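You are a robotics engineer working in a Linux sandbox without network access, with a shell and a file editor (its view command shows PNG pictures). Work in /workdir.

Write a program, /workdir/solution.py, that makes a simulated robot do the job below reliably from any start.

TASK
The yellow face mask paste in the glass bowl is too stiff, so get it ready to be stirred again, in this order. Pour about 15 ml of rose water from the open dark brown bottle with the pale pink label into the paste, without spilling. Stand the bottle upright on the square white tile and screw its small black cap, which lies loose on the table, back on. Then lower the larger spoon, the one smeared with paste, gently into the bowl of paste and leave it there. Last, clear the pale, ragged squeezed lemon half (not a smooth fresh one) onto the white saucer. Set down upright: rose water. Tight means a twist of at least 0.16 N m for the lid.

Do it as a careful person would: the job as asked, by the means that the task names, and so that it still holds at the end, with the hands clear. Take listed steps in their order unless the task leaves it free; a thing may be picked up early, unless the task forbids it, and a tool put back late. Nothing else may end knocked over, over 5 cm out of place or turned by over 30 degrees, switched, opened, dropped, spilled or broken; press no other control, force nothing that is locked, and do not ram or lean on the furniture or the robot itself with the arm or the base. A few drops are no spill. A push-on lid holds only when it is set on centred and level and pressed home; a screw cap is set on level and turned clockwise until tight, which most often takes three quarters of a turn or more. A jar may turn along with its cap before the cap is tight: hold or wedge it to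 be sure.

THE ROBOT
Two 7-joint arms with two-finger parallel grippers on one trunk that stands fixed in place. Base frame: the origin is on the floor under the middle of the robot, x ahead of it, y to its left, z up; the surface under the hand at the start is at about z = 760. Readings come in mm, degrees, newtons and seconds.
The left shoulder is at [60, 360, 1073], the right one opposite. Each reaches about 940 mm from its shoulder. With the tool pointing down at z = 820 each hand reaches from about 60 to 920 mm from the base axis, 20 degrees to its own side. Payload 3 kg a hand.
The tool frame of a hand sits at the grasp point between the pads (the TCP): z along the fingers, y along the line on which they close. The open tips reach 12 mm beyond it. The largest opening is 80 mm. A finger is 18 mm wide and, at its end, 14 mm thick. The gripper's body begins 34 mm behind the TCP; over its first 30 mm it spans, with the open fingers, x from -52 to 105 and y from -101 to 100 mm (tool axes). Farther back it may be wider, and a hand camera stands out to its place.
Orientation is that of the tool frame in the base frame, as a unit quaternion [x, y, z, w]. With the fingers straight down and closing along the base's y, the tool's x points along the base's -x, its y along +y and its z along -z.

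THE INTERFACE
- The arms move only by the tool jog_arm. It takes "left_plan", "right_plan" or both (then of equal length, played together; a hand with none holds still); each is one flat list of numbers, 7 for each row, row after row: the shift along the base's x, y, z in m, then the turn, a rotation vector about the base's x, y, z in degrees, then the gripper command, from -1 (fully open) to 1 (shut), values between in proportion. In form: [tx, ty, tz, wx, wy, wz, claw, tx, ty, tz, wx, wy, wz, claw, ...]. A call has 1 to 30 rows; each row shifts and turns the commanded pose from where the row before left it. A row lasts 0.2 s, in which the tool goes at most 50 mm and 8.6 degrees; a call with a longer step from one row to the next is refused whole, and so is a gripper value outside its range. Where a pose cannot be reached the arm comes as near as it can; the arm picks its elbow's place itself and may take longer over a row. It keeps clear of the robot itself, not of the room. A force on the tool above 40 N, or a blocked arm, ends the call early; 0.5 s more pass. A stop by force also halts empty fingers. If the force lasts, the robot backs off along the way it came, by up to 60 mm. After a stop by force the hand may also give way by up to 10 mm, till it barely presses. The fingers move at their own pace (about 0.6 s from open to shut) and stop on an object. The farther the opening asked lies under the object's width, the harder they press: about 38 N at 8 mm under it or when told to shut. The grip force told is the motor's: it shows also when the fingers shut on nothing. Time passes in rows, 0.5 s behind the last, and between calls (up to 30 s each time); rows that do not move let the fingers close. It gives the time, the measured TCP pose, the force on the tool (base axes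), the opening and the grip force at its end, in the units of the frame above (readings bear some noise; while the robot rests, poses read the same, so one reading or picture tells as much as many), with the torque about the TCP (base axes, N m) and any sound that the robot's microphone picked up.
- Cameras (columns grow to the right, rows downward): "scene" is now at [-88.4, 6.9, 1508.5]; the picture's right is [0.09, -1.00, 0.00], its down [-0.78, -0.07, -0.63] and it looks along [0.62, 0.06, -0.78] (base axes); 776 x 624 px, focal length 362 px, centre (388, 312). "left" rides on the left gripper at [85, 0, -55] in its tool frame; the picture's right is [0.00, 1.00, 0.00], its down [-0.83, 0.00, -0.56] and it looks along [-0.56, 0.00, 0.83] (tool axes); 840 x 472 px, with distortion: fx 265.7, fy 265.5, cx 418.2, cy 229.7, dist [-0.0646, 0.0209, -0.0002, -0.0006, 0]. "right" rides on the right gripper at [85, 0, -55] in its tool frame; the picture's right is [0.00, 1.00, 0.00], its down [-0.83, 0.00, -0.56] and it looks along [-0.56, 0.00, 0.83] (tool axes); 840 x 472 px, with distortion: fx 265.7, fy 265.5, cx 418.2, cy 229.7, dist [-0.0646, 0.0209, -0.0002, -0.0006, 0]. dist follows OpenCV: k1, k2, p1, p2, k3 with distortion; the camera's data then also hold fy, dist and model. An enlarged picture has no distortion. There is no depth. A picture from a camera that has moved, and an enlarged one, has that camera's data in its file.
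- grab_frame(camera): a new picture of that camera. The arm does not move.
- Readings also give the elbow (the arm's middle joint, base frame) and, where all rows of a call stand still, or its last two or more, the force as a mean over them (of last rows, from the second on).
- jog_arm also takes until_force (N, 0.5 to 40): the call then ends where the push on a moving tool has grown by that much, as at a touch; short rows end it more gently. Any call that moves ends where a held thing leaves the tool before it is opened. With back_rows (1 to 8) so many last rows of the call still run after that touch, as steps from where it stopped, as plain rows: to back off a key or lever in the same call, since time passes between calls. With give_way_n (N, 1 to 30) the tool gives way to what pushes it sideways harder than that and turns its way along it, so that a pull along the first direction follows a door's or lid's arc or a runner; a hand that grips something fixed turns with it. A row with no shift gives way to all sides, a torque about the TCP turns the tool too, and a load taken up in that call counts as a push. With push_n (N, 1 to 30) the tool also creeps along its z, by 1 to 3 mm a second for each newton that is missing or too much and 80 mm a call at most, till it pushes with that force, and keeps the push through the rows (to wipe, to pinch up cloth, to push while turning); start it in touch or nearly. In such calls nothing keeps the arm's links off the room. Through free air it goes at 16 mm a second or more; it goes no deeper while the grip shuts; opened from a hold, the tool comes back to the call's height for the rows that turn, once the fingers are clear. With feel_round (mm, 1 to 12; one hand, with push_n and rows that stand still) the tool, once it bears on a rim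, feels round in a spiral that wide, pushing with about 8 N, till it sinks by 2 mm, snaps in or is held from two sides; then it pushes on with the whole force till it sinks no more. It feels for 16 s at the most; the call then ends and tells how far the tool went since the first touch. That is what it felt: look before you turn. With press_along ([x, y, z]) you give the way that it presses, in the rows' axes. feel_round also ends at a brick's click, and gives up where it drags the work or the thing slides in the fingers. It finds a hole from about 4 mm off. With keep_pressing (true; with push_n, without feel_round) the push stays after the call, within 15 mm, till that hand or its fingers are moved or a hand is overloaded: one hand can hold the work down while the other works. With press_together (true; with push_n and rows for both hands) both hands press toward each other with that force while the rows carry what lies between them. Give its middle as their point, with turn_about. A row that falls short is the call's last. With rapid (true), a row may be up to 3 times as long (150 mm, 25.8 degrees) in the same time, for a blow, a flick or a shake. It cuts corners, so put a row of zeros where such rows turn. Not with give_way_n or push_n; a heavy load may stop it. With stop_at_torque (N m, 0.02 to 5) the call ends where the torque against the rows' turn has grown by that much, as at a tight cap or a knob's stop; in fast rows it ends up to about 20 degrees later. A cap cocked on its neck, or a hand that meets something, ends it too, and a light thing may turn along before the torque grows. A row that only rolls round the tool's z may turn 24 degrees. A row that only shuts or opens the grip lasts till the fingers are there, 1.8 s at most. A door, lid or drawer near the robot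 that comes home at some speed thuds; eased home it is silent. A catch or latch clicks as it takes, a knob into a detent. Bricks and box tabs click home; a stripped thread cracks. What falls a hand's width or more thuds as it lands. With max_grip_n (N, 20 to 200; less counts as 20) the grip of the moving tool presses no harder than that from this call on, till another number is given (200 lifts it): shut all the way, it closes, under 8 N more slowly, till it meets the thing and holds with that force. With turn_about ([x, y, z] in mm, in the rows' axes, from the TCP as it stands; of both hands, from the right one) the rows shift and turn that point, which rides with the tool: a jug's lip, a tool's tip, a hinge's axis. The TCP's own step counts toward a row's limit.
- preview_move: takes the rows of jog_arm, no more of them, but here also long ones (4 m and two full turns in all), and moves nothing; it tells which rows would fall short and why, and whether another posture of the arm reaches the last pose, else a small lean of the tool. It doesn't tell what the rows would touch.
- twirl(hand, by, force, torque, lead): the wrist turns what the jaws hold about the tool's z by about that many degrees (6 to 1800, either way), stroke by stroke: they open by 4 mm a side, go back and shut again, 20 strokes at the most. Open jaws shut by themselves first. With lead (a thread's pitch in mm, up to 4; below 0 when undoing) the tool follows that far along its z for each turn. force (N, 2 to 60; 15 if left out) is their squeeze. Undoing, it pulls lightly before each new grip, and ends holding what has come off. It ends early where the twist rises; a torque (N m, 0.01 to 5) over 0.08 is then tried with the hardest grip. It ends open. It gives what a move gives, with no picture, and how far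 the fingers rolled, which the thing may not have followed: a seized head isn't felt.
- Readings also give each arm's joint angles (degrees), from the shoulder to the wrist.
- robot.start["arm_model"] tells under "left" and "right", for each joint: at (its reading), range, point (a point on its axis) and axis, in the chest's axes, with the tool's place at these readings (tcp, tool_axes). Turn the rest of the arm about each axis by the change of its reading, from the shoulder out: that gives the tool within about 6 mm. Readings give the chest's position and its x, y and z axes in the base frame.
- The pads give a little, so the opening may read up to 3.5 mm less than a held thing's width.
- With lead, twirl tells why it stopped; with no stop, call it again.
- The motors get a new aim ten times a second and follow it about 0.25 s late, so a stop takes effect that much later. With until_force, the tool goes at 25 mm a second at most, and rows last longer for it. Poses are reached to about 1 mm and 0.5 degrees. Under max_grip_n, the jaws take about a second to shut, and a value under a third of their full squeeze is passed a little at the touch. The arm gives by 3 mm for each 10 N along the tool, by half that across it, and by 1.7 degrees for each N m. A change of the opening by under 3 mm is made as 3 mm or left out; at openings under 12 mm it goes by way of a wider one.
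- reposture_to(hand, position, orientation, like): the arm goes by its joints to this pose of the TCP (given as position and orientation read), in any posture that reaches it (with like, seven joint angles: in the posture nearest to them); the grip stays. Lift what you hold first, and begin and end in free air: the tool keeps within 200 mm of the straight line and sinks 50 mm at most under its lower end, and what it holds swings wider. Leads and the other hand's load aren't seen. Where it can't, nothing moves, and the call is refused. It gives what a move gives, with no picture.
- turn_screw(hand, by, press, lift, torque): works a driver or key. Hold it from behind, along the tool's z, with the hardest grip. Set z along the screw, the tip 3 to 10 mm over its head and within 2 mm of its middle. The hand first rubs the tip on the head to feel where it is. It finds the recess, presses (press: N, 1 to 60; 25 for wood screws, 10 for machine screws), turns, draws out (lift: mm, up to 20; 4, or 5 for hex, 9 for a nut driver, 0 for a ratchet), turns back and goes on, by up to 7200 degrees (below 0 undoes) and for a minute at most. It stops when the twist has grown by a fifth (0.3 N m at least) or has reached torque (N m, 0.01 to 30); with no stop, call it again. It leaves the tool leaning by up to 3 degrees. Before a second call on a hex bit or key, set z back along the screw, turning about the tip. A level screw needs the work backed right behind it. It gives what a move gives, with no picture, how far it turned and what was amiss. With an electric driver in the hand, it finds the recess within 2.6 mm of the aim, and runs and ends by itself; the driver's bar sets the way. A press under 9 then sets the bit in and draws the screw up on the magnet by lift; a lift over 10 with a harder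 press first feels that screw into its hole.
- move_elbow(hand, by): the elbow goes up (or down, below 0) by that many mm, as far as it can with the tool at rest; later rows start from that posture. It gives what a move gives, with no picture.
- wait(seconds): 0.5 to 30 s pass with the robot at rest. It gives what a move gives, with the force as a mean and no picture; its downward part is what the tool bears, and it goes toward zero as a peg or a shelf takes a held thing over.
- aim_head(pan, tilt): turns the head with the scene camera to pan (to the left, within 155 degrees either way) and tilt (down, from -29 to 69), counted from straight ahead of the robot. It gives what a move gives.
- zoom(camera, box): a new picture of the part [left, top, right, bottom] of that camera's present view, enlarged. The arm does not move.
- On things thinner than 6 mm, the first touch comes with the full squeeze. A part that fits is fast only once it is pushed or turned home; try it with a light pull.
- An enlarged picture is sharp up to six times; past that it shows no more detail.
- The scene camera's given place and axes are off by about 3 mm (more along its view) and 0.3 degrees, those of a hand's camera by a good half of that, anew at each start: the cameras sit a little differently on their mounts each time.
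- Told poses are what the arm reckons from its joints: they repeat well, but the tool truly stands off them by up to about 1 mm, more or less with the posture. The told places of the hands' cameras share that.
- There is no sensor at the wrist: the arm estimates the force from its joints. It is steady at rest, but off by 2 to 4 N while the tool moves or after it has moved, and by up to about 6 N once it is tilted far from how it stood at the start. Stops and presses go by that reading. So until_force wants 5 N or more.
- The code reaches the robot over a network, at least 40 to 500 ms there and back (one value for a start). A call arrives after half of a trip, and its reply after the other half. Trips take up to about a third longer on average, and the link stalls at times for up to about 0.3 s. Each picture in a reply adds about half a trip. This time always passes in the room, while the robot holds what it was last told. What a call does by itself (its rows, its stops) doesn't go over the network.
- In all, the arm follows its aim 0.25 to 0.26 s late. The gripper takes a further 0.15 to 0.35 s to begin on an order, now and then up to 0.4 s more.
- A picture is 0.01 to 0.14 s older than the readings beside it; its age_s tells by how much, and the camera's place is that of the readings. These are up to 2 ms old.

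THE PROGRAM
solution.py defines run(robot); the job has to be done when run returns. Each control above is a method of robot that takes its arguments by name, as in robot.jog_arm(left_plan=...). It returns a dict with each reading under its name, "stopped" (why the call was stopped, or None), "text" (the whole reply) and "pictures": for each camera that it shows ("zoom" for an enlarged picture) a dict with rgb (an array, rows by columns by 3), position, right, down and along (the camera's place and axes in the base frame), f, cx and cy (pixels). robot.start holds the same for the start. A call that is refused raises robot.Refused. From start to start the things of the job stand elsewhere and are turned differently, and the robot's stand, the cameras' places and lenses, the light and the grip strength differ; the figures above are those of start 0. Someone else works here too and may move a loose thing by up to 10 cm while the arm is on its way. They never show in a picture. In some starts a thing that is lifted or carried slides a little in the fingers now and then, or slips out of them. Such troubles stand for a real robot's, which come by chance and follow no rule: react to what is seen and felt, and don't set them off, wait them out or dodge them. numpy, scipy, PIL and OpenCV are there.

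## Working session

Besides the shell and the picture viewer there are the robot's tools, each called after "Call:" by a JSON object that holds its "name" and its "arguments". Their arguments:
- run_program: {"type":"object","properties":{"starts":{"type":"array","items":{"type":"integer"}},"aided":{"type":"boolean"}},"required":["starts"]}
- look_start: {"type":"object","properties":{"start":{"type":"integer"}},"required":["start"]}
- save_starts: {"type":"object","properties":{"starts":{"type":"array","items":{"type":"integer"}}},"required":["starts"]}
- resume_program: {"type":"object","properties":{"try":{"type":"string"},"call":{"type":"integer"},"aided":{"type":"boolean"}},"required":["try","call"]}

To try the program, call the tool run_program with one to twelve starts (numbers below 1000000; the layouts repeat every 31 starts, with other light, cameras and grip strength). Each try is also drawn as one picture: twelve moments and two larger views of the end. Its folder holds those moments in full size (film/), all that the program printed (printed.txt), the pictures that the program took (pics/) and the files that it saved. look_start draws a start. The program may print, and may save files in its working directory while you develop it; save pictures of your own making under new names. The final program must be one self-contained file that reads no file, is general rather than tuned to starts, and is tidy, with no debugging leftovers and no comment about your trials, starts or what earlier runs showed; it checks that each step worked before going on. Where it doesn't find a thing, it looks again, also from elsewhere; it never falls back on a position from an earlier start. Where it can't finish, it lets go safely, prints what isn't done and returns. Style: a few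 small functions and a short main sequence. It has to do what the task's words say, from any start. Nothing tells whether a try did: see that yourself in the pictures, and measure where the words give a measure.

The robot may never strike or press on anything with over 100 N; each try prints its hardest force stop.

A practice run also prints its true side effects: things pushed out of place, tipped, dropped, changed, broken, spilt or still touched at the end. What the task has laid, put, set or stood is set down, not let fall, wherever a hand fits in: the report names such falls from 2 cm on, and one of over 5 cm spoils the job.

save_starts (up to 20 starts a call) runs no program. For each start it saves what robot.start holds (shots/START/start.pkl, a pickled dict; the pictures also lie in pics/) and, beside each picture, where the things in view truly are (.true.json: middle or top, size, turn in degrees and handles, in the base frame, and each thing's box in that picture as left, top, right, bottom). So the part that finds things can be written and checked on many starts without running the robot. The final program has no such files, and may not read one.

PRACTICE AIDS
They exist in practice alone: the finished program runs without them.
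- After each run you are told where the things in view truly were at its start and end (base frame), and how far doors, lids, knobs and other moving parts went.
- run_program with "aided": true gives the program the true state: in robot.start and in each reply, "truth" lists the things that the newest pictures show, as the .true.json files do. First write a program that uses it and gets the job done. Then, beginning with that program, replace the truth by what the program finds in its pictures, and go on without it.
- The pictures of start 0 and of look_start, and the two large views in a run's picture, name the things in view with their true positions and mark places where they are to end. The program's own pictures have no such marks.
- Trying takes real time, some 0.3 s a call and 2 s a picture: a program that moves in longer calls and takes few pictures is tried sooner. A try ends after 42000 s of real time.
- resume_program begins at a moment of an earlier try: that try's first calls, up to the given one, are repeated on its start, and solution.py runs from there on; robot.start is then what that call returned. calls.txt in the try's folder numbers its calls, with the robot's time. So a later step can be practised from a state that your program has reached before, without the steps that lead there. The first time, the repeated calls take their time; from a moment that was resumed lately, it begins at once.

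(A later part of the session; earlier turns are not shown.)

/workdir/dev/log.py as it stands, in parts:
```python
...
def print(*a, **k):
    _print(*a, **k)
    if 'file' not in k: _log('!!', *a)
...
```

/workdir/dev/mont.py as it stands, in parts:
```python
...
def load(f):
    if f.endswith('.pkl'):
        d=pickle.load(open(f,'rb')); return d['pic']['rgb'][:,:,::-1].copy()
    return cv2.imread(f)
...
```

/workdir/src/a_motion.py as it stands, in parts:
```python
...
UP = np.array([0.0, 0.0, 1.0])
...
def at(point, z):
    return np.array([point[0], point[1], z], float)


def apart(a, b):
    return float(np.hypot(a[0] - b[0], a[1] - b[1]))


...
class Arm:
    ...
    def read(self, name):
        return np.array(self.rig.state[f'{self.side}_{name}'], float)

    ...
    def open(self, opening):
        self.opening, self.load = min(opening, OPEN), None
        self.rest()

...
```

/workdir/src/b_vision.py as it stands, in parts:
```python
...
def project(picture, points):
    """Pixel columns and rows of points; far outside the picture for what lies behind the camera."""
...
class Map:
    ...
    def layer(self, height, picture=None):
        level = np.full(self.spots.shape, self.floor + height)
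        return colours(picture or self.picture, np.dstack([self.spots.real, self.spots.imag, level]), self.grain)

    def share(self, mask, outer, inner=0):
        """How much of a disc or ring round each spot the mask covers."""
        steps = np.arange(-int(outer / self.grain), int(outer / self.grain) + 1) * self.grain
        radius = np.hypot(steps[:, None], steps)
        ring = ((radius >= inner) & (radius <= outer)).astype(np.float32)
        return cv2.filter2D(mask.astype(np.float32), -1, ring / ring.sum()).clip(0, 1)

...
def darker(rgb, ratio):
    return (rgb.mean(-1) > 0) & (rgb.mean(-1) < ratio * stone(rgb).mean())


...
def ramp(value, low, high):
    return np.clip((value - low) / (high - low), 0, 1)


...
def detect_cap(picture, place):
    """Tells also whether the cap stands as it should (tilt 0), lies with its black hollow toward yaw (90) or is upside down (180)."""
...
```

```bash
cd /workdir && ls runs | tail -30; cat dev/log.py; cat dev/topple.py; cat dev/edit.py; cat dev/c2.py; cat dev/c1.py; cat dev/sum.py; cat dev/p.sh
```

```text
023_start31
023_start32
023_start33
024_start31
024_start66
024_start70
024_start72
024_start75
024_start80
024_start85
024_start86
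024_start88
024_start90
025_start31
026_start66
026_start70
026_start72
026_start75
026_start85
026_start86
026_start88
026_start90
027_start88
028_start88
029_start85
030_start85
031_start98
032_start100
032_start102
032_start99


# ======== development logging (not part of the final program)
import pickle as _pk, time as _time, traceback as _tb
np.set_printoptions(precision=1, suppress=True, linewidth=220)
_NAMES = {'bottle': 'rose water bottle', 'bowl': 'glass mixing bowl', 'tile': 'white test tile', 'spoon': 'dessert spoon',
          'lemon': 'squeezed lemon half', 'saucer': 'saucer', 'cap': 'cap', 'empty bowl': 'empty glass bowl'}
_G = {'n': 0, 'pic': None, 'truth': {}, 'f': open('log.txt', 'w'), 'rig': None, 'ncall': 0, 'fresh': set()}
def _log(*a):
    r = _G['rig']
    print('%6.1f #%d' % (r.state['t'] if r else 0, _G['ncall']), *a, file=_G['f'], flush=True)
_print = print
def print(*a, **k):
    _print(*a, **k)
    if 'file' not in k: _log('!!', *a)
def _true(name):
    return _G['truth'].get(_NAMES[name])
def _short(t): return t and '%s yaw %s tilt %s z %s' % (t['centre'], t.get('yaw'), t.get('tilt'), t.get('foot_top_z'))
_call = Rig.call
def _c(self, control, **kw):
    _G['rig'] = self; _G['ncall'] += 1
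    o = _call(self, control, **kw)
    if o.get('stopped'): _log('stopped', control, o['stopped'][:150])
    for l in o['text'].split('\n'):
        if any(w in l for w in ('sound', 'heard', 'fall short')): _log('   ', control, l[:170])
    if o.get('pictures'):
        _G['pic'] = list(o['pictures'].values())[0]; _G['n'] += 1
    _G['fresh'] = set()
    for t in o.get('truth') or []:
        n = t['name']
        if n == 'lid':
            if abs(t['size'][0] - 33) > 3: continue
            n = 'cap'
        if n == 'fresh lemon half': continue
        old = _G['truth'].get(n); _G['truth'][n] = t; _G['fresh'].add(n)
        held = [a for a in (self.left, self.right) if a.opening == 0 and np.linalg.norm(a.pose[0] - t['centre']) < 75]
        if held and n in ('rose water bottle', 'cap', 'dessert spoon', 'squeezed lemon half'):
            a = min(held, key=lambda a: np.linalg.norm(a.pose[0] - t['centre'])); p, R = a.pose
            rel = (np.array(t['centre']) - p) @ R
            last = _G.get('rel' + n)
            if last is None or np.linalg.norm(rel - last) > 2.0:
                _log('   in hand', a.side, n, rel, 'tilt', t.get('tilt'), 'pitch %.1f' % np.degrees(np.arctan2(-R[2, 2], R[2, 0])), 'w', a.width); _G['rel' + n] = rel
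        elif old and np.linalg.norm(np.array(old['centre']) - t['centre']) > 2.5:
            _log('   MOVED', n, old['centre'], '->', _short(t)); _G.pop('rel' + n, None)
    return o
Rig.call = _c
def _save(tag, **extra):
    f = '%03d_%s.pkl' % (_G['ncall'], tag.replace(' ', '_'))
    _pk.dump({'pic': _G['pic'], 'truth': dict(_G['truth']), 'state': {k: v for k, v in _G['rig'].state.items() if k not in ('pictures', 'truth')}, **extra}, open(f, 'wb'))
def _cam(picture): return 'scene' if picture['position'][2] > 1400 else min(_G['rig'].arms, key=lambda a: np.linalg.norm(a.pose[0] + a.pose[1] @ (85, 0, -55) - picture['position'])).side
_detect = detect
def detect(picture, name, centre, reach, taken=()):
    s = _detect(picture, name, centre, reach, taken); t = _true(name); e = ''; _G['pic'] = picture
    if t:
        true = np.array(t['centre'], float) + (61 * heading(t['yaw']) if name == 'spoon' else 0)
        e = 'err %s' % (s.place - true)[:2] + (' dyaw %.0f' % ((s.yaw - t['yaw'] + 180) % 360 - 180) if name == 'spoon' else '')
    cam = _cam(picture)
    _log('see', name, cam, 'reach', reach, s.place[:2], '%.2f' % s.score, e, 'LOW' if s.score < THINGS[name].least else '')
    if reach < 200 or name == 'cap' and not taken: _save(f'{name}_{cam}' + 'big' * (reach > 25), name=name, centre=centre, reach=reach, sight=tuple(s))
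    return s
_search = search
def search(picture, kind, *a, **k):
    s = _search(picture, kind, *a, **k)
    if kind is HANDLE: _log('HANDLE', s.place, s.yaw, '%.2f' % s.score); _G['pic'] = picture; _save('handle')
    return s
_fit = fit
def fit(picture, centre, outlines, *a):
    c, s = _fit(picture, centre, outlines, *a)
    if _G['rig'] is None:
        _log('camera error', (centre - c)[[2, 0, 1]], '%.2f' % s); return c, s
    _G['pic'] = picture; t = _true('bottle' if len(outlines) == 2 else 'cap')
    _log('mouth' if len(outlines) == 2 else 'captop', c, '%.2f' % s, 'guess', centre, 'true', _short(t)); _save('ring', centre=centre, outlines=outlines, found=c)
    return c, s
_ld = liquid_depth
def liquid_depth(picture, mouth):
    d = _ld(picture, mouth); _log('DEPTH', d and round(d, 2)); _save('depth', mouth=mouth); return d
_choose = Rig.choose
def _ch(self, options, posts, opening):
    t = _time.process_time(); o = _choose(self, options, posts, opening)
    r = o.arm.foresee([o.route], posts, opening)[0][0]
    _log('choose', len(options), o.arm.side, 'rating %.2f cost %.2f' % (r, o.cost), 'yaw %.0f pitch %.0f' % (bearing(o.route[-1][1][:, 1]) + 90, np.degrees(np.arctan2(-o.route[-1][1][2, 2], o.route[-1][1][2, 0]))), '%.1fs' % (_time.process_time() - t))
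    return o
Rig.choose = _ch
def _wrap(name, show=lambda a, r: ''):
    f = globals()[name]
    def g(*a, **k):
        r = f(*a, **k); _log(name, show(a, r)); return r
    globals()[name] = g
_wrap('tilt_bottle', lambda a, r: 'ANGLE %.1f mouth %s' % (a[2], a[1]))
_wrap('stroke', lambda a, r: 'angle %d twist %.2f cap %s bottle %s' % (a[2], r, _short(_true('cap')), _short(_true('bottle'))))
_wrap('release', lambda a, r: '%s %s' % (a[0].side, a[0].pose[0]))
_lift = lift
def lift(rig, arm, name, *a):
    _lift(rig, arm, name, *a)
    if name == 'spoon': _G['pic'] = rig.frame(arm.side); _save('held', side=arm.side)
_conf = Rig.confirm
def _cf(self, name, camera):
    _log('CONFIRM', name)
    try: _conf(self, name, camera)
    except Trouble:
        t = _true(name); true = np.array(t['centre'], float) + (61 * heading(t['yaw']) if name == 'spoon' else 0) if t else None
        if t is None or apart(true, self.seen[name].place) > 8: raise
        _log('!! FALSE ALARM', name)
Rig.confirm = _cf
_shut = Arm.shut
def _sh(self, *a):
    try: return _shut(self, *a)
    finally: _log('shut', self.side, self.width, self.read('gripper_force'))
Arm.shut = _sh
for _i, _s in enumerate(STEPS):
    def _g(rig, k=_s.name, f=_s.action):
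        _log('==== STEP', k); f(rig); _log('==== done', k)
    STEPS[_i] = _s._replace(action=_g)
_dc = detect_cap
def detect_cap(picture, place):
    s = _dc(picture, place); t = _true('cap'); _G['pic'] = picture; cam = _cam(picture)
    _log('see cap', cam, 'reach 25', s.place[:2], '%.2f' % s.score, t and 'err %s' % (s.place - t['centre'])[:2], 'tilt', s.tilt, 'true', t and t['tilt'], 'yaw %.0f' % s.yaw)
    _save(f'cap_{cam}', name='cap', centre=place, reach=25, sight=tuple(s)); return s
_run = run
def run(robot):
    try: _run(robot)
    except Exception:
        _log(_tb.format_exc()); _print('CRASH', _tb.format_exc()[-120:])
    finally:
        r = _G['rig']; r.zoom('scene', MIDDLE, 400); _save('end')
        _log('END', {n: _short(_true(n)) for n in ('bottle', 'cap', 'tile', 'spoon', 'bowl', 'lemon', 'saucer')})

_dc2 = detect_cap; PRETEND = [False]
def detect_cap(p, place):
    s = _dc2(p, place)
    if PRETEND[0]: s = s._replace(tilt=180) if s.tilt == 0 else s._replace(yaw=s.yaw + 180)
    return s
def _run(robot):
    rig = Rig(robot)
    globals()['wrapped0'] = wrapped
    for pretend in (True, True, False, False, False):
        PRETEND[0] = pretend; _log('==== RELAY', pretend)
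        try:
            survey(rig, 'cap')
            if not pretend and rig.seen['cap'].tilt == 0: break
            relay(rig, 'cap')
        except Trouble as t: print(t); clear_hands(rig)
        rig.loose = ['cap']; rig.call('wait', seconds=2); _log('NOW', _short(_true('cap')))

_ch2 = Rig.choose
def _ch3(self, options, posts, opening):
    if PRETEND[0] and any(a.load for a in self.arms): options = [o._replace(cost=o.route[1][1][0, 2] * 2 + apart(o.route[1][0], (600, 0)) / 500) for o in options]
    return _ch2(self, options, posts, opening)
Rig.choose = _ch3
A, B, C, D = ('/workdir/src/%s.py' % n for n in ('a_motion', 'b_vision', 'c_rig', 'd_steps'))
def sub(path, old, new):
    s = open(path).read(); assert s.count(old) == 1, (path, old, s.count(old)); open(path, 'w').write(s.replace(old, new))
def swap(path, a, b, new):
    s = open(path).read(); i = s.index(a); j = s.index(b, i) if b else len(s); open(path, 'w').write(s[:i] + new + s[j:])
import pickle,sys,glob,time
for f in ('a_motion','b_vision'): exec(open(f'/workdir/src/{f}.py').read().replace("    hollow = axis if", "    global RATIO; RATIO = shade / stone(Map(picture, place, 50, 2).layer(0)).mean(), axis @ unit(picture['position']-place)\n    hollow = axis if"))
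rows={}
for pat in sys.argv[1:]:
  for f in sorted(glob.glob(pat)):
    d=pickle.load(open(f,'rb'))
    if d.get('reach',25)!=25 or 'cap' not in d['truth']: continue
    p=d['pic']; t=d['truth']['cap']; c=np.array(t['centre'],float); g=np.array(d.get('centre',at(c,760)))
    s=detect_cap(p,g); true=apart(g,c)<25 and c[2]<790
    rows.setdefault(('scene' if 'scene' in f else 'hand',t['tilt'] if true else 'false'),[]).append((s.score,apart(s.place,c),*RATIO,s.tilt,s.yaw,f[5:-4]))
for k,v in rows.items():
    a=np.array([x[:6] for x in v]); print(k,len(v),*['%s %.2f..%.2f..%.2f'%(n,a[:,i].min(),np.median(a[:,i]),a[:,i].max()) for i,n in ((0,'score'),(1,'err'),(2,'ratio'))])
    for x in v:
        if k[1]!='false' and (x[0]<.45 or x[4]!=k[1] or k==('scene',90)): print('     ',np.round(x[:6],2).tolist(),x[6])
import pickle,sys,glob
for f in ('a_motion','b_vision'): exec(open(f'/workdir/src/{f}.py').read())
out=[]
for f in sys.argv[1:]:
    d=pickle.load(open(f,'rb')); p=d['pic']; t=d['truth']['cap']; c=np.array(t['centre'],float)
    u=project(p,c); s=np.linalg.norm(project(p,c+40*np.array(p['right']))-u)
    M=np.array([[200/s,0,200-u[0]*200/s],[0,200/s,200-u[1]*200/s]])
    im=cv2.warpAffine(p['rgb'],M,(400,400),flags=cv2.INTER_CUBIC); print(f,t['centre'],t['tilt'],t['yaw'],'px/mm',s/110)
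    out.append((255*(im/255.)**0.6).astype(np.uint8)[...,::-1])
while len(out)%3: out.append(out[0]*0)
cv2.imwrite('m1.png',np.vstack([np.hstack(out[i:i+3]) for i in range(0,len(out),3)]))
import glob,re,sys
import numpy as np
for d in sorted(glob.glob('runs/%s_*'%sys.argv[1]),key=lambda s:int(s.split('start')[1])):
    L=open(d+'/log.txt').read().split('\n'); n=int(d.split('start')[1])
    dep=[float(l.split()[-1]) for l in L if 'DEPTH' in l]; dep=np.reshape(dep[:len(dep)//3*3],(-1,3)).mean(1)
    ang=[l.split('ANGLE')[1].split()[0] for l in L if 'ANGLE' in l]
    tw=[float(l.split('twist')[1].split()[0]) for l in L if 'stroke angle' in l]
    capz=[re.search(r'cap .*? z \[\S+ (\S+)\]',l) for l in L if 'stroke angle' in l]
    sc={}
    conf=[]
    for i,l in enumerate(L):
        if 'CONFIRM' in L[i-1]:
            m=re.search(r'see (...).*? reach 25 \[.*?\] (\S+)(?: err \[ *(\S+) +(\S+?) *\])?',l)
            if m: conf.append('%s%s/%.0f'%(m[1],m[2][1:],np.hypot(float(m[3] or 0),float(m[4] or 0))))
            continue
        m=re.search(r'see ([a-z ]+) (scene|left|right) reach 25 \[.*?\] (\S+)(?: err \[ *(\S+) +(\S+?) *\])?',l)
        if m and m[1]!='empty bowl':
            k=m[1][:3]+('S' if m[2]=='scene' else 'H'); e=np.hypot(float(m[4]),float(m[5])) if m[4] else 0
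            sc.setdefault(k,[]).append((float(m[3]),e))
    least=dict(bot=.4,cap=.42,bow=.42,til=.6,sau=.6,spo=.55,lem=.68)
    weak=['%s:%.2f/%.0f'%(k,min(v)[0],max(e for s,e in v)) for k,v in sc.items() if min(v)[0]<least[k[:3]]+.12 or max(e for s,e in v)>(14 if k[-1]=='S' else 4.5)]
    H=[l.split('HANDLE')[1] for l in L if 'HANDLE' in l]
    print('== %d (L%d)'%(n,n%31),'ml %.1f'%((dep[-1]-dep[0])*1.164) if len(dep) else '',dep.round(1).tolist(),*ang,'| strokes',len(tw),tw[-3:],'free<=%.2f'%max([t for t in tw if t<0.25]+[0]),capz and capz[-1] and capz[-1][1],'|',*H,'|',*weak,'| conf',*conf)
    for l in L:
        if any(w in l for w in ('!!','MOVED','heard','Error')) or 'stopped' in l and 'as much as was asked' not in l:
            if 'Done.' not in l: print('     ',re.sub(r'\.0\b','',l)[:int(sys.argv[2]) if len(sys.argv)>2 else 150])
p () 
{ 
    awk -v a=$2 -v b=$3 '{n=substr($2,2)+0} n>=a && n<=b' runs/$1/log.txt | sed -E 's/\.0\b//g; s/ +/ /g' | cut -c1-${4:-140}
}
```

```bash
cd /workdir && for d in runs/032*; do echo == $d; grep -n -B12 -A25 Traceback $d/log.txt | cut -c1-200 | head -60; done; nproc; free -g
```

```text
== runs/032_start100
73- 153.8 #88 see cap scene reach 560 [694.8  85.3] 0.43 err [149.8  85.3] LOW
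74- 153.8 #89 see cap scene reach 25 [695.2  62.2] 0.16 err [150.2  62.2] tilt 90 true 90 yaw 90
75- 153.8 #89 see cap scene reach 560 [551.6   0.3] 0.62 err [6.6 0.3] 
76- 153.8 #90 see cap scene reach 25 [551.2   1. ] 0.83 err [6.2 1. ] tilt 90 true 90 yaw 170
77- 159.4 #93 see cap scene reach 560 [695.2  86.5] 0.44 err [150.2  86.5] LOW
78- 159.4 #94 see cap scene reach 25 [686.6 110. ] 0.24 err [141.6 110. ] tilt 90 true 90 yaw 95
79- 159.4 #94 see cap scene reach 560 [552.1   0.2] 0.62 err [7.1 0.2] 
80- 159.4 #95 see cap scene reach 25 [551.2   0.9] 0.83 err [6.2 0.9] tilt 90 true 90 yaw 170
81- 159.4 #96 choose 20 right rating 0.98 cost -2.35 yaw -10 pitch 116 0.2s
82- 172.8 #100 see cap right reach 25 [545.9  -0.3] 0.83 err [ 0.9 -0.3] tilt 90 true 90 yaw -5
83- 176.7 #103 see cap right reach 25 [546.1  -0.4] 0.78 err [ 1.1 -0.4] tilt 90 true 90 yaw -5
84- 180.6 #104 CONFIRM cap
85: 180.6 #106 Traceback (most recent call last):
86-  File "solution.py", line 1380, in run
87-    try: _run(robot)
88-         ~~~~^^^^^^^
89-  File "solution.py", line 1400, in _run
90-    relay(rig, 'cap')
91-    ~~~~~^^^^^^^^^^^^
92-  File "solution.py", line 1201, in relay
93-    arm = pick(rig, name, lambda sight: [Option(arm, *taking) for arm, taking in product(rig.arms, takings(sight))])
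94-  File "solution.py", line 783, in pick
95-    rig.confirm(name, arm.side)
96-    ~~~~~~~~~~~^^^^^^^^^^^^^^^^
97-  File "solution.py", line 1358, in _cf
98-    try: _conf(self, name, camera)
99-         ~~~~~^^^^^^^^^^^^^^^^^^^^
100-  File "solution.py", line 676, in confirm
101-    sight = self.inspect(name, camera, place)
102-  File "solution.py", line 636, in inspect
103-    return detect_cap(picture, place) if name == 'cap' else detect(picture, name, place, 25)
104-           ~~~~~~~~~~^^^^^^^^^^^^^^^^
105-  File "solution.py", line 1389, in detect_cap
106-    s = _dc2(p, place)
107-  File "solution.py", line 1375, in detect_cap
108-    s = _dc(picture, place); t = _true('cap'); _G['pic'] = picture; cam = _cam(picture)
109-  File "solution.py", line 514, in detect_cap
110-    place, yaw, score, _ = search(picture, kind, place, reach, 0.7, [None, *range(0, 180, 5)], outline=outline)
== runs/032_start102
60-  88.0 #60 see cap scene reach 560 [526.4 -29. ] 0.32 err [-114.6   20. ] LOW
61-  88.0 #61 see cap scene reach 25 [521.  -38.3] 0.37 err [-120.    10.7] tilt 90 true 90 yaw 85
62-  88.0 #61 see cap scene reach 560 [ 411.8 -400.8] 0.43 err [-229.2 -351.8] LOW
63-  88.0 #62 see cap scene reach 25 [ 417.8 -384.5] 0.19 err [-223.2 -335.5] tilt 0 true 90 yaw -180
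64-  88.0 #62 see cap scene reach 560 [642.3 -60.3] 0.34 err [  1.3 -11.3] LOW
65-  88.0 #63 see cap scene reach 25 [635.2 -52.7] 0.52 err [-5.8 -3.7] tilt 90 true 90 yaw 85
66-  88.0 #64 choose 20 right rating 0.27 cost -0.38 yaw 85 pitch 55 0.1s
67- 100.7 #67 see cap right reach 25 [641.6 -49.8] 0.58 err [ 0.6 -0.8] tilt 90 true 90 yaw 50
68- 102.9 #69 choose 20 left rating 0.99 cost -2.35 yaw 50 pitch 116 0.2s
69- 109.9 #72 see cap left reach 25 [641.8 -48.1] 0.78 err [0.8 0.9] tilt 90 true 90 yaw 50
70- 113.0 #75 see cap left reach 25 [642.2 -48.8] 0.77 err [1.2 0.2] tilt 90 true 90 yaw 55
71- 116.4 #76 CONFIRM cap
72: 116.4 #78 Traceback (most recent call last):
73-  File "solution.py", line 1380, in run
74-    try: _run(robot)
75-         ~~~~^^^^^^^
76-  File "solution.py", line 1400, in _run
77-    relay(rig, 'cap')
78-    ~~~~~^^^^^^^^^^^^
79-  File "solution.py", line 1201, in relay
80-    arm = pick(rig, name, lambda sight: [Option(arm, *taking) for arm, taking in product(rig.arms, takings(sight))])
81-  File "solution.py", line 783, in pick
82-    rig.confirm(name, arm.side)
83-    ~~~~~~~~~~~^^^^^^^^^^^^^^^^
84-  File "solution.py", line 1358, in _cf
85-    try: _conf(self, name, camera)
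86-         ~~~~~^^^^^^^^^^^^^^^^^^^^
87-  File "solution.py", line 676, in confirm
88-    sight = self.inspect(name, camera, place)
89-  File "solution.py", line 636, in inspect
90-    return detect_cap(picture, place) if name == 'cap' else detect(picture, name, place, 25)
91-           ~~~~~~~~~~^^^^^^^^^^^^^^^^
92-  File "solution.py", line 1389, in detect_cap
93-    s = _dc2(p, place)
94-  File "solution.py", line 1375, in detect_cap
95-    s = _dc(picture, place); t = _true('cap'); _G['pic'] = picture; cam = _cam(picture)
96-  File "solution.py", line 514, in detect_cap
97-    place, yaw, score, _ = search(picture, kind, place, reach, 0.7, [None, *range(0, 180, 5)], outline=outline)
== runs/032_start99
75- 108.7 #73 !! the cap is no longer to be seen where it was
76- 117.4 #78 release right [347.4 142.2 970.6]
77- 132.6 #87 NOW [493.0, 141.0, 776.0] yaw -90.0 tilt 89 z [760.0, 793.0]
78- 132.6 #87 ==== RELAY False
79- 133.8 #90 see cap scene reach 560 [482.8 141.3] 0.64 err [-10.2   0.3] 
80- 133.8 #91 see cap scene reach 25 [484.7 142.8] 0.66 err [-8.3  1.8] tilt 90 true 89 yaw 175
81- 136.0 #94 see cap scene reach 560 [483.2 141.1] 0.67 err [-9.8  0.1] 
82- 136.0 #95 see cap scene reach 25 [484.6 142.6] 0.68 err [-8.4  1.6] tilt 90 true 89 yaw 175
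83- 136.0 #96 choose 20 left rating 1.00 cost -2.35 yaw -5 pitch 116 0.2s
84- 146.4 #100 see cap left reach 25 [493.5 141. ] 0.81 err [ 0.5 -0. ] tilt 90 true 89 yaw 0
85- 149.6 #103 see cap left reach 25 [493.6 140.5] 0.74 err [ 0.6 -0.5] tilt 90 true 89 yaw 5
86- 152.4 #104 CONFIRM cap
87: 152.4 #106 Traceback (most recent call last):
88-  File "solution.py", line 1380, in run
89-    try: _run(robot)
90-         ~~~~^^^^^^^
91-  File "solution.py", line 1400, in _run
92-    relay(rig, 'cap')
93-    ~~~~~^^^^^^^^^^^^
94-  File "solution.py", line 1201, in relay
95-    arm = pick(rig, name, lambda sight: [Option(arm, *taking) for arm, taking in product(rig.arms, takings(sight))])
96-  File "solution.py", line 783, in pick
97-    rig.confirm(name, arm.side)
98-    ~~~~~~~~~~~^^^^^^^^^^^^^^^^
99-  File "solution.py", line 1358, in _cf
100-    try: _conf(self, name, camera)
101-         ~~~~~^^^^^^^^^^^^^^^^^^^^
102-  File "solution.py", line 676, in confirm
103-    sight = self.inspect(name, camera, place)
104-  File "solution.py", line 636, in inspect
105-    return detect_cap(picture, place) if name == 'cap' else detect(picture, name, place, 25)
106-           ~~~~~~~~~~^^^^^^^^^^^^^^^^
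107-  File "solution.py", line 1389, in detect_cap
108-    s = _dc2(p, place)
109-  File "solution.py", line 1375, in detect_cap
110-    s = _dc(picture, place); t = _true('cap'); _G['pic'] = picture; cam = _cam(picture)
111-  File "solution.py", line 514, in detect_cap
112-    place, yaw, score, _ = search(picture, kind, place, reach, 0.7, [None, *range(0, 180, 5)], outline=outline)
2
               total        used        free      shared  buff/cache   available
Mem:               3           0           2           0           0           3
Swap:              0           0           0
```

```bash
cd /workdir && . dev/p.sh && p 032_start100 55 75 && p 032_start99 58 73 && python dev/c1.py runs/032_start100/067_cap*.pkl runs/032_start100/069_cap_r*t.pkl runs/032_start100/072_cap_r*t.pkl runs/032_start99/068_cap*t.pkl runs/032_start99/070_cap*t.pkl runs/032_start102/039_cap*.pkl; grep -h MOVED runs/02[3-9]*/log.txt runs/030*/log.txt | sed -E 's/\.0\b//g; s/ +/ /g' | grep -v "cap\|bottle" | cut -c1-130 | head -30
```

```text
 101.8 #55 see cap scene reach 560 [694.6 84.9] 0.43 err [149.6 84.9] LOW
 101.8 #56 see cap scene reach 25 [695.3 62.4] 0.15 err [150.3 62.4] tilt 90 true 90 yaw 90
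 101.8 #56 see cap scene reach 560 [551.7 0.1] 0.60 err [6.7 0.1] 
 101.8 #57 see cap scene reach 25 [551.2 0.9] 0.83 err [6.2 0.9] tilt 90 true 90 yaw 170
 107.3 #60 see cap scene reach 560 [694.8 85.4] 0.43 err [149.8 85.4] LOW
 107.3 #61 see cap scene reach 25 [695.1 62.4] 0.16 err [150.1 62.4] tilt 90 true 90 yaw 90
 107.3 #61 see cap scene reach 560 [551.9 0.3] 0.62 err [6.9 0.3] 
 107.3 #62 see cap scene reach 25 [551.2 1. ] 0.83 err [6.2 1. ] tilt 90 true 90 yaw 170
 107.3 #63 choose 20 left rating 0.95 cost -2.42 yaw -10 pitch 42 0.2s
 121.8 #67 see cap left reach 25 [545.1 6.7] 0.38 err [0.1 6.7] tilt 90 true 90 yaw 175
 121.8 #68 see cap left reach 130 [538.5 7.8] 0.57 err [-6.5 7.8] 
 121.8 #69 see cap left reach 25 [545.1 6.6] 0.38 err [0.1 6.6] tilt 90 true 90 yaw 175
 121.8 #69 see cap left reach 130 [631.6 -91. ] 0.36 err [ 86.6 -91. ] LOW
 121.8 #70 see cap left reach 25 [636. -86.9] 0.22 err [ 91. -86.9] tilt 90 true 90 yaw -120
 121.8 #70 see cap left reach 130 [514.2 105. ] 0.22 err [-30.8 105. ] LOW
 121.8 #71 see cap left reach 25 [505.8 101. ] 0.52 err [-39.2 101. ] tilt 90 true 90 yaw -10
 121.8 #71 see cap left reach 130 [536.6 -22.6] 0.19 err [ -8.4 -22.6] LOW
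 121.8 #72 see cap left reach 25 [544.8 4.6] 0.37 err [-0.2 4.6] tilt 90 true 90 yaw 175
 129.8 #73 !! there is no free way for the hand
 95.5 #58 see cap scene reach 560 [484.4 141.4] 0.66 err [-8.6 0.4] 
 95.5 #59 see cap scene reach 25 [484.7 143.2] 0.68 err [-8.3 2.2] tilt 90 true 89 yaw -180
 97.8 #62 see cap scene reach 560 [484.9 143. ] 0.61 err [-8.1 2. ] 
 97.8 #63 see cap scene reach 25 [484.7 143.2] 0.66 err [-8.3 2.2] tilt 90 true 89 yaw -180
 97.8 #64 choose 20 right rating 1.00 cost -2.42 yaw 0 pitch 42 0.2s
 108.7 #68 see cap right reach 25 [490.3 145.9] 0.35 err [-2.7 4.9] tilt 90 true 89 yaw -90
 108.7 #69 see cap right reach 130 [488.2 143.9] 0.69 err [-4.8 2.9] 
 108.7 #70 see cap right reach 25 [489.7 146.7] 0.38 err [-3.3 5.7] tilt 90 true 89 yaw -85
 108.7 #70 see cap right reach 130 [542.3 47. ] 0.49 err [ 49.3 -94. ] 
 108.7 #71 see cap right reach 25 [524.8 36.6] 0.22 err [ 31.8 -104.4] tilt 90 true 89 yaw -65
 108.7 #71 see cap right reach 130 [493.7 230.9] 0.18 err [ 0.7 89.9] LOW
 108.7 #72 see cap right reach 25 [489.4 238.5] 0.32 err [-3.6 97.5] tilt 90 true 89 yaw 140
 108.7 #72 see cap right reach 130 [358.4 139.1] 0.16 err [-134.6 -1.9] LOW
 108.7 #73 see cap right reach 25 [371.2 122.1] 0.41 err [-121.8 -18.9] tilt 90 true 89 yaw -90
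 108.7 #73 !! the cap is no longer to be seen where it was
runs/032_start100/067_cap_left.pkl [545.0, 0.0, 776.0] 90 81.0 px/mm 1.308251293292565
 364.1 #175 MOVED dessert spoon [775, -52, 808] -> [777, -55, 803] yaw -30 tilt 26 z [757, 848]
 312.3 #169 MOVED dessert spoon [768, -54, 808] -> [770, -56, 803] yaw -19 tilt 26 z [757, 848]
 359.2 #195 MOVED saucer [776, 176, 770] -> [776, 179, 770] yaw -129 tilt 0 z [760, 780]
 455.6 #266 MOVED dessert spoon [795, -120, 809] -> [793, -132, 803] yaw -100 tilt 27 z [757, 849]
 168.2 #107 MOVED dessert spoon [511, 309, 767] -> [508, 313, 767] yaw -128 tilt 1 z [759, 775]
 381.2 #215 MOVED dessert spoon [778, -14, 806] -> [781, -13, 803] yaw 0 tilt 27 z [757, 849]
 448.6 #214 MOVED dessert spoon [507, -2, 767] -> [579, -64, 767] yaw 145 tilt 4 z [758, 776]
 450.9 #215 MOVED dessert spoon [579, -64, 767] -> [578, -67, 770] yaw 144 tilt 39 z [753, 787]
 456.4 #218 MOVED dessert spoon [579, -66, 782] -> [578, -69, 770] yaw 139 tilt 131 z [745, 796]
 458.6 #219 MOVED dessert spoon [578, -69, 770] -> [582, -66, 767] yaw 148 tilt 4 z [758, 776]
 528.6 #250 MOVED dessert spoon [607, -286, 807] -> [609, -287, 802] yaw 0 tilt 27 z [756, 849]
 324.6 #190 MOVED dessert spoon [545, 301, 767] -> [641, 313, 767] yaw -48 tilt 6 z [758, 776]
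 381.5 #223 MOVED dessert spoon [583, 159, 807] -> [583, 155, 802] yaw -90 tilt 26 z [757, 848]
 433.7 #256 MOVED squeezed lemon half [872, 83, 783] -> [874, 79, 779] yaw None tilt None z None
 657 #315 MOVED dessert spoon [834, -106, 806] -> [841, -109, 802] yaw 1 tilt 26 z [757, 848]
 372.6 #188 MOVED dessert spoon [792, -199, 807] -> [798, -200, 803] yaw -21 tilt 27 z [757, 849]
 107 #58 MOVED glass mixing bowl [852, 39, 784] -> [854, 43, 784] yaw -81 tilt 0 z [760, 808]
 381.4 #228 MOVED dessert spoon [439, 103, 767] -> [450, 45, 767] yaw 125 tilt 7 z [758, 776]
 383 #229 MOVED dessert spoon [450, 45, 767] -> [459, 11, 768] yaw 124 tilt 23 z [755, 782]
 388.8 #232 MOVED dessert spoon [477, 23, 769] -> [470, 17, 768] yaw 125 tilt 16 z [756, 780]
 494.7 #289 MOVED dessert spoon [780, -225, 805] -> [784, -221, 803] yaw 28 tilt 26 z [757, 848]
 549.4 #327 MOVED squeezed lemon half [873, 14, 779] -> [870, 15, 779] yaw None tilt None z None
 549.4 #327 MOVED saucer [885, 8, 770] -> [882, 8, 770] yaw 179 tilt 0 z [760, 780]Traceback (most recent call last):
  File "/workdir/dev/c1.py", line 5, in <module>
    d=pickle.load(open(f,'rb')); p=d['pic']; t=d['truth']['cap']; c=np.array(t['centre'],float)
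                  ~~~~^^^^^^^^
FileNotFoundError: [Errno 2] No such file or directory: 'runs/032_start100/069_cap_r*t.pkl'
```

```bash
cd /workdir && python dev/c1.py runs/032_start100/067_cap*t.pkl runs/032_start100/071_cap_*t.pkl runs/032_start100/100_cap_*t.pkl runs/032_start99/068_cap*t.pkl runs/032_start99/100_cap*t.pkl runs/032_start102/039_cap*.pkl; grep -l "MOVED dessert spoon \[507\|MOVED dessert spoon \[439\|MOVED dessert spoon \[545" runs/*/log.txt
```

```text
runs/032_start100/067_cap_left.pkl [545.0, 0.0, 776.0] 90 81.0 px/mm 1.308251293292565
runs/032_start100/071_cap_left.pkl [545.0, 0.0, 776.0] 90 81.0 px/mm 1.1690865195488602
runs/032_start100/100_cap_right.pkl [545.0, 0.0, 776.0] 90 81.0 px/mm 1.2399314471650202
runs/032_start99/068_cap_right.pkl [493.0, 141.0, 776.0] 89 -90.0 px/mm 1.284519556242804
runs/032_start99/100_cap_left.pkl [493.0, 141.0, 776.0] 89 -90.0 px/mm 1.3276817231046238
runs/032_start102/039_cap_left.pkl [440.0, -40.0, 770.0] 0 90.0 px/mm 1.3865564462491222
runs/026_start72/log.txt
runs/026_start75/log.txt
runs/026_start90/log.txt
```

View /workdir/m1.png

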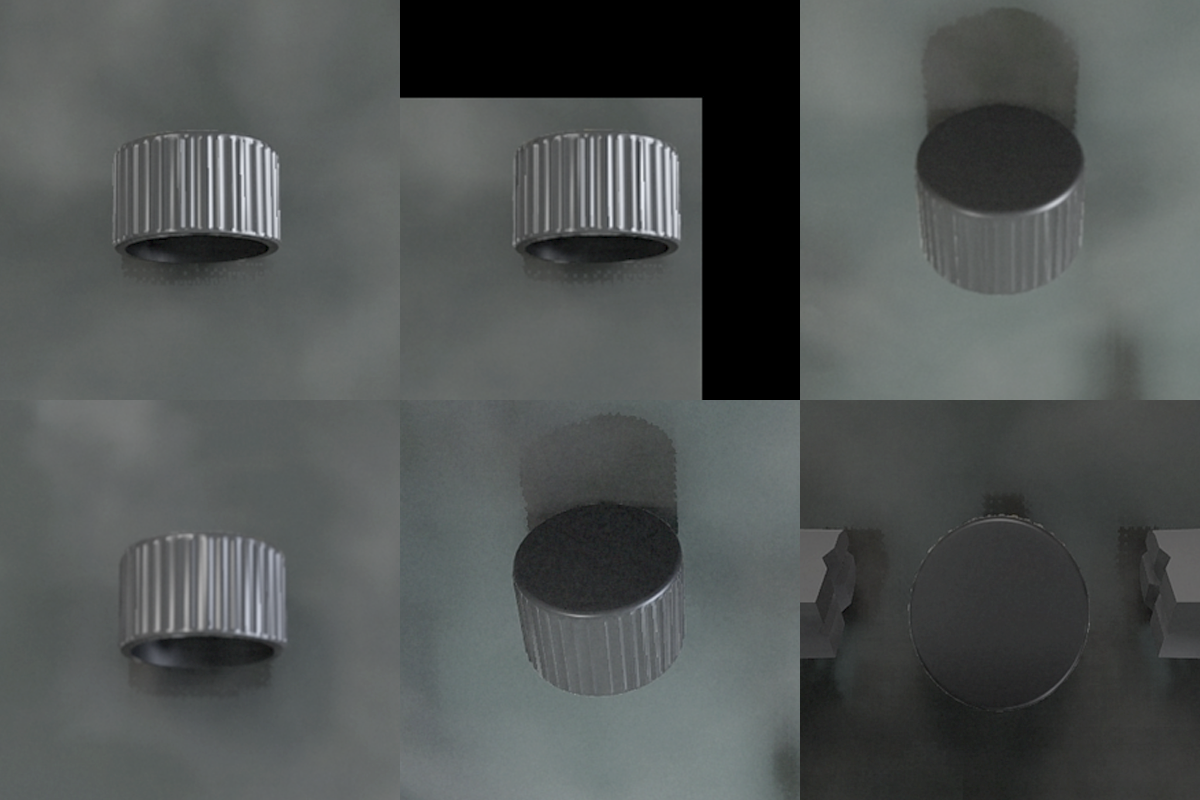

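```bash
cd /workdir && cat > dev/c4.py <<'EOF'
import pickle,sys,glob,time
src=''.join(open(f'/workdir/src/{f}.py').read() for f in ('a_motion','b_vision'))
exec(src)
exec(open(sys.argv[1]).read())
rows={}
for f in sorted(glob.glob('runs/03[012]*/*_cap_*.pkl'))+sorted(glob.glob('runs/026*/*_cap_*.pkl')):
    if 'big' in f: continue
    d=pickle.load(open(f,'rb'))
    if d.get('reach',25)!=25 or 'cap' not in d['truth']: continue
    p=d['pic']; t=d['truth']['cap']; c=np.array(t['centre'],float); g=np.array(d.get('centre',at(c,760)))
    s=detect_cap(p,g); true=apart(g,c)<25 and c[2]<790
    if not true and apart(s.place,c)<25: continue
    rows.setdefault(('scene' if 'scene' in f else 'hand',int(round(t['tilt']/90)*90) if true else 'false'),[]).append((s.score,apart(s.place,c),s.tilt,s.yaw,f[5:-4]))
for k,v in sorted(rows.items(),key=str):
    a=np.array([x[:4] for x in v]); print(k,len(v),*['%s %.2f..%.2f..%.2f'%(n,a[:,i].min(),np.median(a[:,i]),a[:,i].max()) for i,n in ((0,'score'),(1,'err'))])
    for x in sorted(v)[::-1 if k[1]=='false' else 1][:3]+[x for x in v if k[1]!='false' and x[2]!=k[1]]: print('     ',np.round(x[:4],2).tolist(),x[4])
EOF
cat > /tmp/v0.py <<'EOF'
EOF
cat > /tmp/v1.py <<'EOF'
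def black_cue(view):
    return ramp(view.share(darker(view.layer(13), 3), 14), 0.5, 0.8)
EOF
(time python dev/c4.py /tmp/v0.py > /tmp/o0.txt) 2>&1 | grep real & python dev/c4.py /tmp/v1.py > /tmp/o1.txt; wait; cat /tmp/o0.txt; echo; cat /tmp/o1.txt
```

```text
real	1m0.818s
('hand', 'false') 49 score 0.15..0.38..0.59 err 72.21..359.11..503.89
      [0.59, 237.28, 90.0, -105.0] 026_start88/170_cap_left
      [0.58, 237.8, 90.0, -110.0] 026_start88/254_cap_left
      [0.57, 237.54, 90.0, -105.0] 026_start88/212_cap_left
('hand', 0) 31 score 0.23..0.58..0.67 err 0.20..0.89..14.73
      [0.23, 14.73, 90.0, -120.0] 032_start102/039_cap_left
      [0.46, 0.46, 0.0, -180.0] 032_start99/041_cap_left
      [0.47, 0.49, 0.0, -180.0] 032_start100/041_cap_left
      [0.23, 14.73, 90.0, -120.0] 032_start102/039_cap_left
('hand', 180) 12 score 0.61..0.68..0.76 err 0.96..2.45..4.15
      [0.61, 1.83, 180.0, 0.0] 031_start98/113_cap_right
      [0.65, 1.97, 180.0, 0.0] 031_start98/147_cap_right
      [0.65, 1.33, 180.0, 0.0] 031_start98/110_cap_right
('hand', 90) 15 score 0.35..0.65..0.83 err 0.47..1.24..6.68
      [0.35, 5.6, 90.0, -90.0] 032_start99/068_cap_right
      [0.37, 4.58, 90.0, 175.0] 032_start100/072_cap_left
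      [0.38, 6.64, 90.0, -85.0] 032_start99/070_cap_right
('scene', 'false') 34 score 0.15..0.49..0.60 err 63.52..251.86..444.16
      [0.6, 431.38, 90.0, -135.0] 026_start66/125_cap_scene
      [0.6, 431.4, 90.0, -135.0] 026_start66/159_cap_scene
      [0.6, 431.51, 90.0, -135.0] 026_start66/193_cap_scene
('scene', 0) 25 score 0.73..0.81..0.83 err 0.35..5.54..9.79
      [0.73, 2.39, 0.0, -180.0] 032_start102/009_cap_scene
      [0.74, 2.4, 0.0, -180.0] 032_start102/022_cap_scene
      [0.75, 5.66, 0.0, -180.0] 026_start75/088_cap_scene
('scene', 180) 6 score 0.84..0.88..0.88 err 2.02..2.25..2.33
      [0.84, 2.33, 180.0, 0.0] 031_start98/094_cap_scene
      [0.84, 2.3, 180.0, 0.0] 031_start98/098_cap_scene
      [0.88, 2.24, 180.0, 0.0] 031_start98/165_cap_scene
('scene', 90) 12 score 0.51..0.74..0.83 err 1.75..6.50..8.60
      [0.51, 6.68, 90.0, 85.0] 032_start102/056_cap_scene
      [0.52, 6.85, 90.0, 85.0] 032_start102/063_cap_scene
      [0.66, 8.59, 90.0, -180.0] 032_start99/063_cap_scene

('hand', 'false') 49 score 0.20..0.40..0.64 err 72.28..359.11..503.73
      [0.64, 413.16, 90.0, -180.0] 026_start66/143_cap_left
      [0.64, 413.42, 90.0, -180.0] 026_start66/176_cap_left
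      [0.59, 237.28, 90.0, -105.0] 026_start88/170_cap_left
('hand', 0) 31 score 0.23..0.58..0.67 err 0.20..0.89..14.73
      [0.23, 14.73, 90.0, -120.0] 032_start102/039_cap_left
      [0.46, 0.46, 0.0, -180.0] 032_start99/041_cap_left
      [0.47, 0.49, 0.0, -180.0] 032_start100/041_cap_left
      [0.23, 14.73, 90.0, -120.0] 032_start102/039_cap_left
('hand', 180) 12 score 0.61..0.68..0.76 err 0.96..2.45..4.15
      [0.61, 1.83, 180.0, 0.0] 031_start98/113_cap_right
      [0.65, 1.97, 180.0, 0.0] 031_start98/147_cap_right
      [0.65, 1.33, 180.0, 0.0] 031_start98/110_cap_right
('hand', 90) 15 score 0.57..0.72..0.83 err 0.47..1.05..2.78
      [0.57, 1.31, 90.0, -180.0] 032_start99/070_cap_right
      [0.58, 1.05, 90.0, 110.0] 031_start98/079_cap_right
      [0.58, 1.0, 90.0, 50.0] 032_start102/067_cap_right
('scene', 'false') 34 score 0.19..0.51..0.62 err 63.52..242.76..444.16
      [0.62, 401.37, 90.0, -40.0] 030_start85/165_cap_scene
      [0.61, 401.42, 90.0, -40.0] 030_start85/239_cap_scene
      [0.61, 401.33, 90.0, -40.0] 030_start85/313_cap_scene
('scene', 0) 25 score 0.73..0.81..0.83 err 0.35..5.54..9.79
      [0.73, 2.39, 0.0, -180.0] 032_start102/009_cap_scene
      [0.74, 2.4, 0.0, -180.0] 032_start102/022_cap_scene
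      [0.75, 5.66, 0.0, -180.0] 026_start75/088_cap_scene
('scene', 180) 6 score 0.84..0.88..0.88 err 2.02..2.25..2.33
      [0.84, 2.33, 180.0, 0.0] 031_start98/094_cap_scene
      [0.84, 2.3, 180.0, 0.0] 031_start98/098_cap_scene
      [0.88, 2.24, 180.0, 0.0] 031_start98/165_cap_scene
('scene', 90) 12 score 0.51..0.74..0.83 err 1.75..6.50..8.60
      [0.51, 6.68, 90.0, 85.0] 032_start102/056_cap_scene
      [0.52, 6.85, 90.0, 85.0] 032_start102/063_cap_scene
      [0.66, 8.59, 90.0, -180.0] 032_start99/063_cap_scene
```

```bash
cd /workdir && cat > dev/c5.py <<'EOF'
import pickle,sys,glob
for f in ('a_motion','b_vision'): exec(open(f'/workdir/src/{f}.py').read())
exec(open(sys.argv[1]).read())
out=[]
for f in sys.argv[2:]:
    d=pickle.load(open('runs/'+f+'.pkl','rb')); p=d['pic']; s0=detect_cap(p,np.array(d['centre'])); c=s0.place+13*UP
    u=project(p,c); s=np.linalg.norm(project(p,c+50*np.array(p['right']))-u)
    M=np.array([[150/s,0,150-u[0]*150/s],[0,150/s,150-u[1]*150/s]])
    im=cv2.warpAffine(p['rgb'],M,(300,300),flags=cv2.INTER_CUBIC); print(f,np.round(c),round(s0.score,2),d['truth']['cap']['centre'])
    out.append((255*(im/255.)**0.6).astype(np.uint8)[...,::-1])
while len(out)%4: out.append(out[0]*0)
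cv2.imwrite('m1.png',np.vstack([np.hstack(out[i:i+4]) for i in range(0,len(out),4)]))
EOF
sed -i 's/\[:3\]+\[x for/[:(14 if k[1]=="false" else 2)]+[x for/' dev/c4.py; python dev/c4.py /tmp/v1.py | grep -A14 false
```

```text
('hand', 'false') 49 score 0.20..0.40..0.64 err 72.28..359.11..503.73
      [0.64, 413.16, 90.0, -180.0] 026_start66/143_cap_left
      [0.64, 413.42, 90.0, -180.0] 026_start66/176_cap_left
      [0.59, 237.28, 90.0, -105.0] 026_start88/170_cap_left
      [0.58, 413.17, 90.0, -180.0] 026_start66/211_cap_left
      [0.58, 237.8, 90.0, -110.0] 026_start88/254_cap_left
      [0.57, 237.54, 90.0, -105.0] 026_start88/212_cap_left
      [0.56, 503.73, 90.0, -120.0] 030_start85/296_cap_left
      [0.56, 503.26, 90.0, -120.0] 030_start85/333_cap_left
      [0.54, 503.72, 90.0, -120.0] 030_start85/259_cap_left
      [0.53, 359.11, 90.0, 70.0] 030_start85/250_cap_left
      [0.52, 108.38, 90.0, -10.0] 032_start100/071_cap_left
      [0.52, 359.25, 90.0, 70.0] 030_start85/213_cap_left
      [0.51, 359.2, 90.0, 75.0] 030_start85/176_cap_left
      [0.51, 365.4, 90.0, -20.0] 030_start85/287_cap_left
--
('scene', 'false') 34 score 0.19..0.51..0.62 err 63.52..242.76..444.16
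      [0.62, 401.37, 90.0, -40.0] 030_start85/165_cap_scene
      [0.61, 401.42, 90.0, -40.0] 030_start85/239_cap_scene
      [0.61, 401.33, 90.0, -40.0] 030_start85/313_cap_scene
      [0.61, 401.32, 90.0, -40.0] 030_start85/202_cap_scene
      [0.6, 401.37, 90.0, -40.0] 030_start85/276_cap_scene
      [0.6, 431.25, 90.0, -135.0] 026_start66/125_cap_scene
      [0.6, 431.16, 90.0, -135.0] 026_start66/159_cap_scene
      [0.6, 431.37, 90.0, -135.0] 026_start66/193_cap_scene
      [0.59, 339.38, 90.0, -105.0] 026_start66/158_cap_scene
      [0.59, 339.95, 90.0, -105.0] 026_start66/191_cap_scene
      [0.58, 337.57, 90.0, -105.0] 026_start66/123_cap_scene
      [0.57, 97.03, 90.0, 75.0] 026_start88/233_cap_scene
      [0.57, 98.2, 90.0, 75.0] 026_start88/149_cap_scene
      [0.57, 98.76, 90.0, 75.0] 026_start88/191_cap_scene
```

```bash
cd /workdir && python dev/c5.py /tmp/v1.py 026_start66/143_cap_left 026_start88/170_cap_left 030_start85/296_cap_left 030_start85/250_cap_left 032_start100/071_cap_left 030_start85/287_cap_left 030_start85/165_cap_scene 026_start66/125_cap_scene 026_start66/158_cap_scene 026_start88/233_cap_scene 032_start102/056_cap_scene 032_start99/041_cap_left
```

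```text
026_start66/143_cap_left [ 201. -278.  773.] 0.64 [406.0, 81.0, 776.0]
026_start88/170_cap_left [375.  93. 773.] 0.59 [469.0, -125.0, 780.0]
030_start85/296_cap_left [197. 464. 773.] 0.56 [518.0, 76.0, 770.0]
030_start85/250_cap_left [290. 354. 773.] 0.53 [518.0, 76.0, 770.0]
032_start100/071_cap_left [506. 101. 773.] 0.52 [545.0, 0.0, 776.0]
030_start85/287_cap_left [286. 358. 773.] 0.51 [518.0, 76.0, 770.0]
030_start85/165_cap_scene [191. 309. 773.] 0.62 [518.0, 76.0, 770.0]
026_start66/125_cap_scene [ 194. -294.  773.] 0.6 [406.0, 81.0, 776.0]
026_start66/158_cap_scene [ 613. -188.  773.] 0.59 [406.0, 81.0, 776.0]
026_start88/233_cap_scene [ 560. -157.  773.] 0.57 [469.0, -125.0, 780.0]
032_start102/056_cap_scene [635. -53. 773.] 0.51 [641.0, -49.0, 776.0]
032_start99/041_cap_left [390. -90. 773.] 0.46 [390.0, -90.0, 770.0]
```

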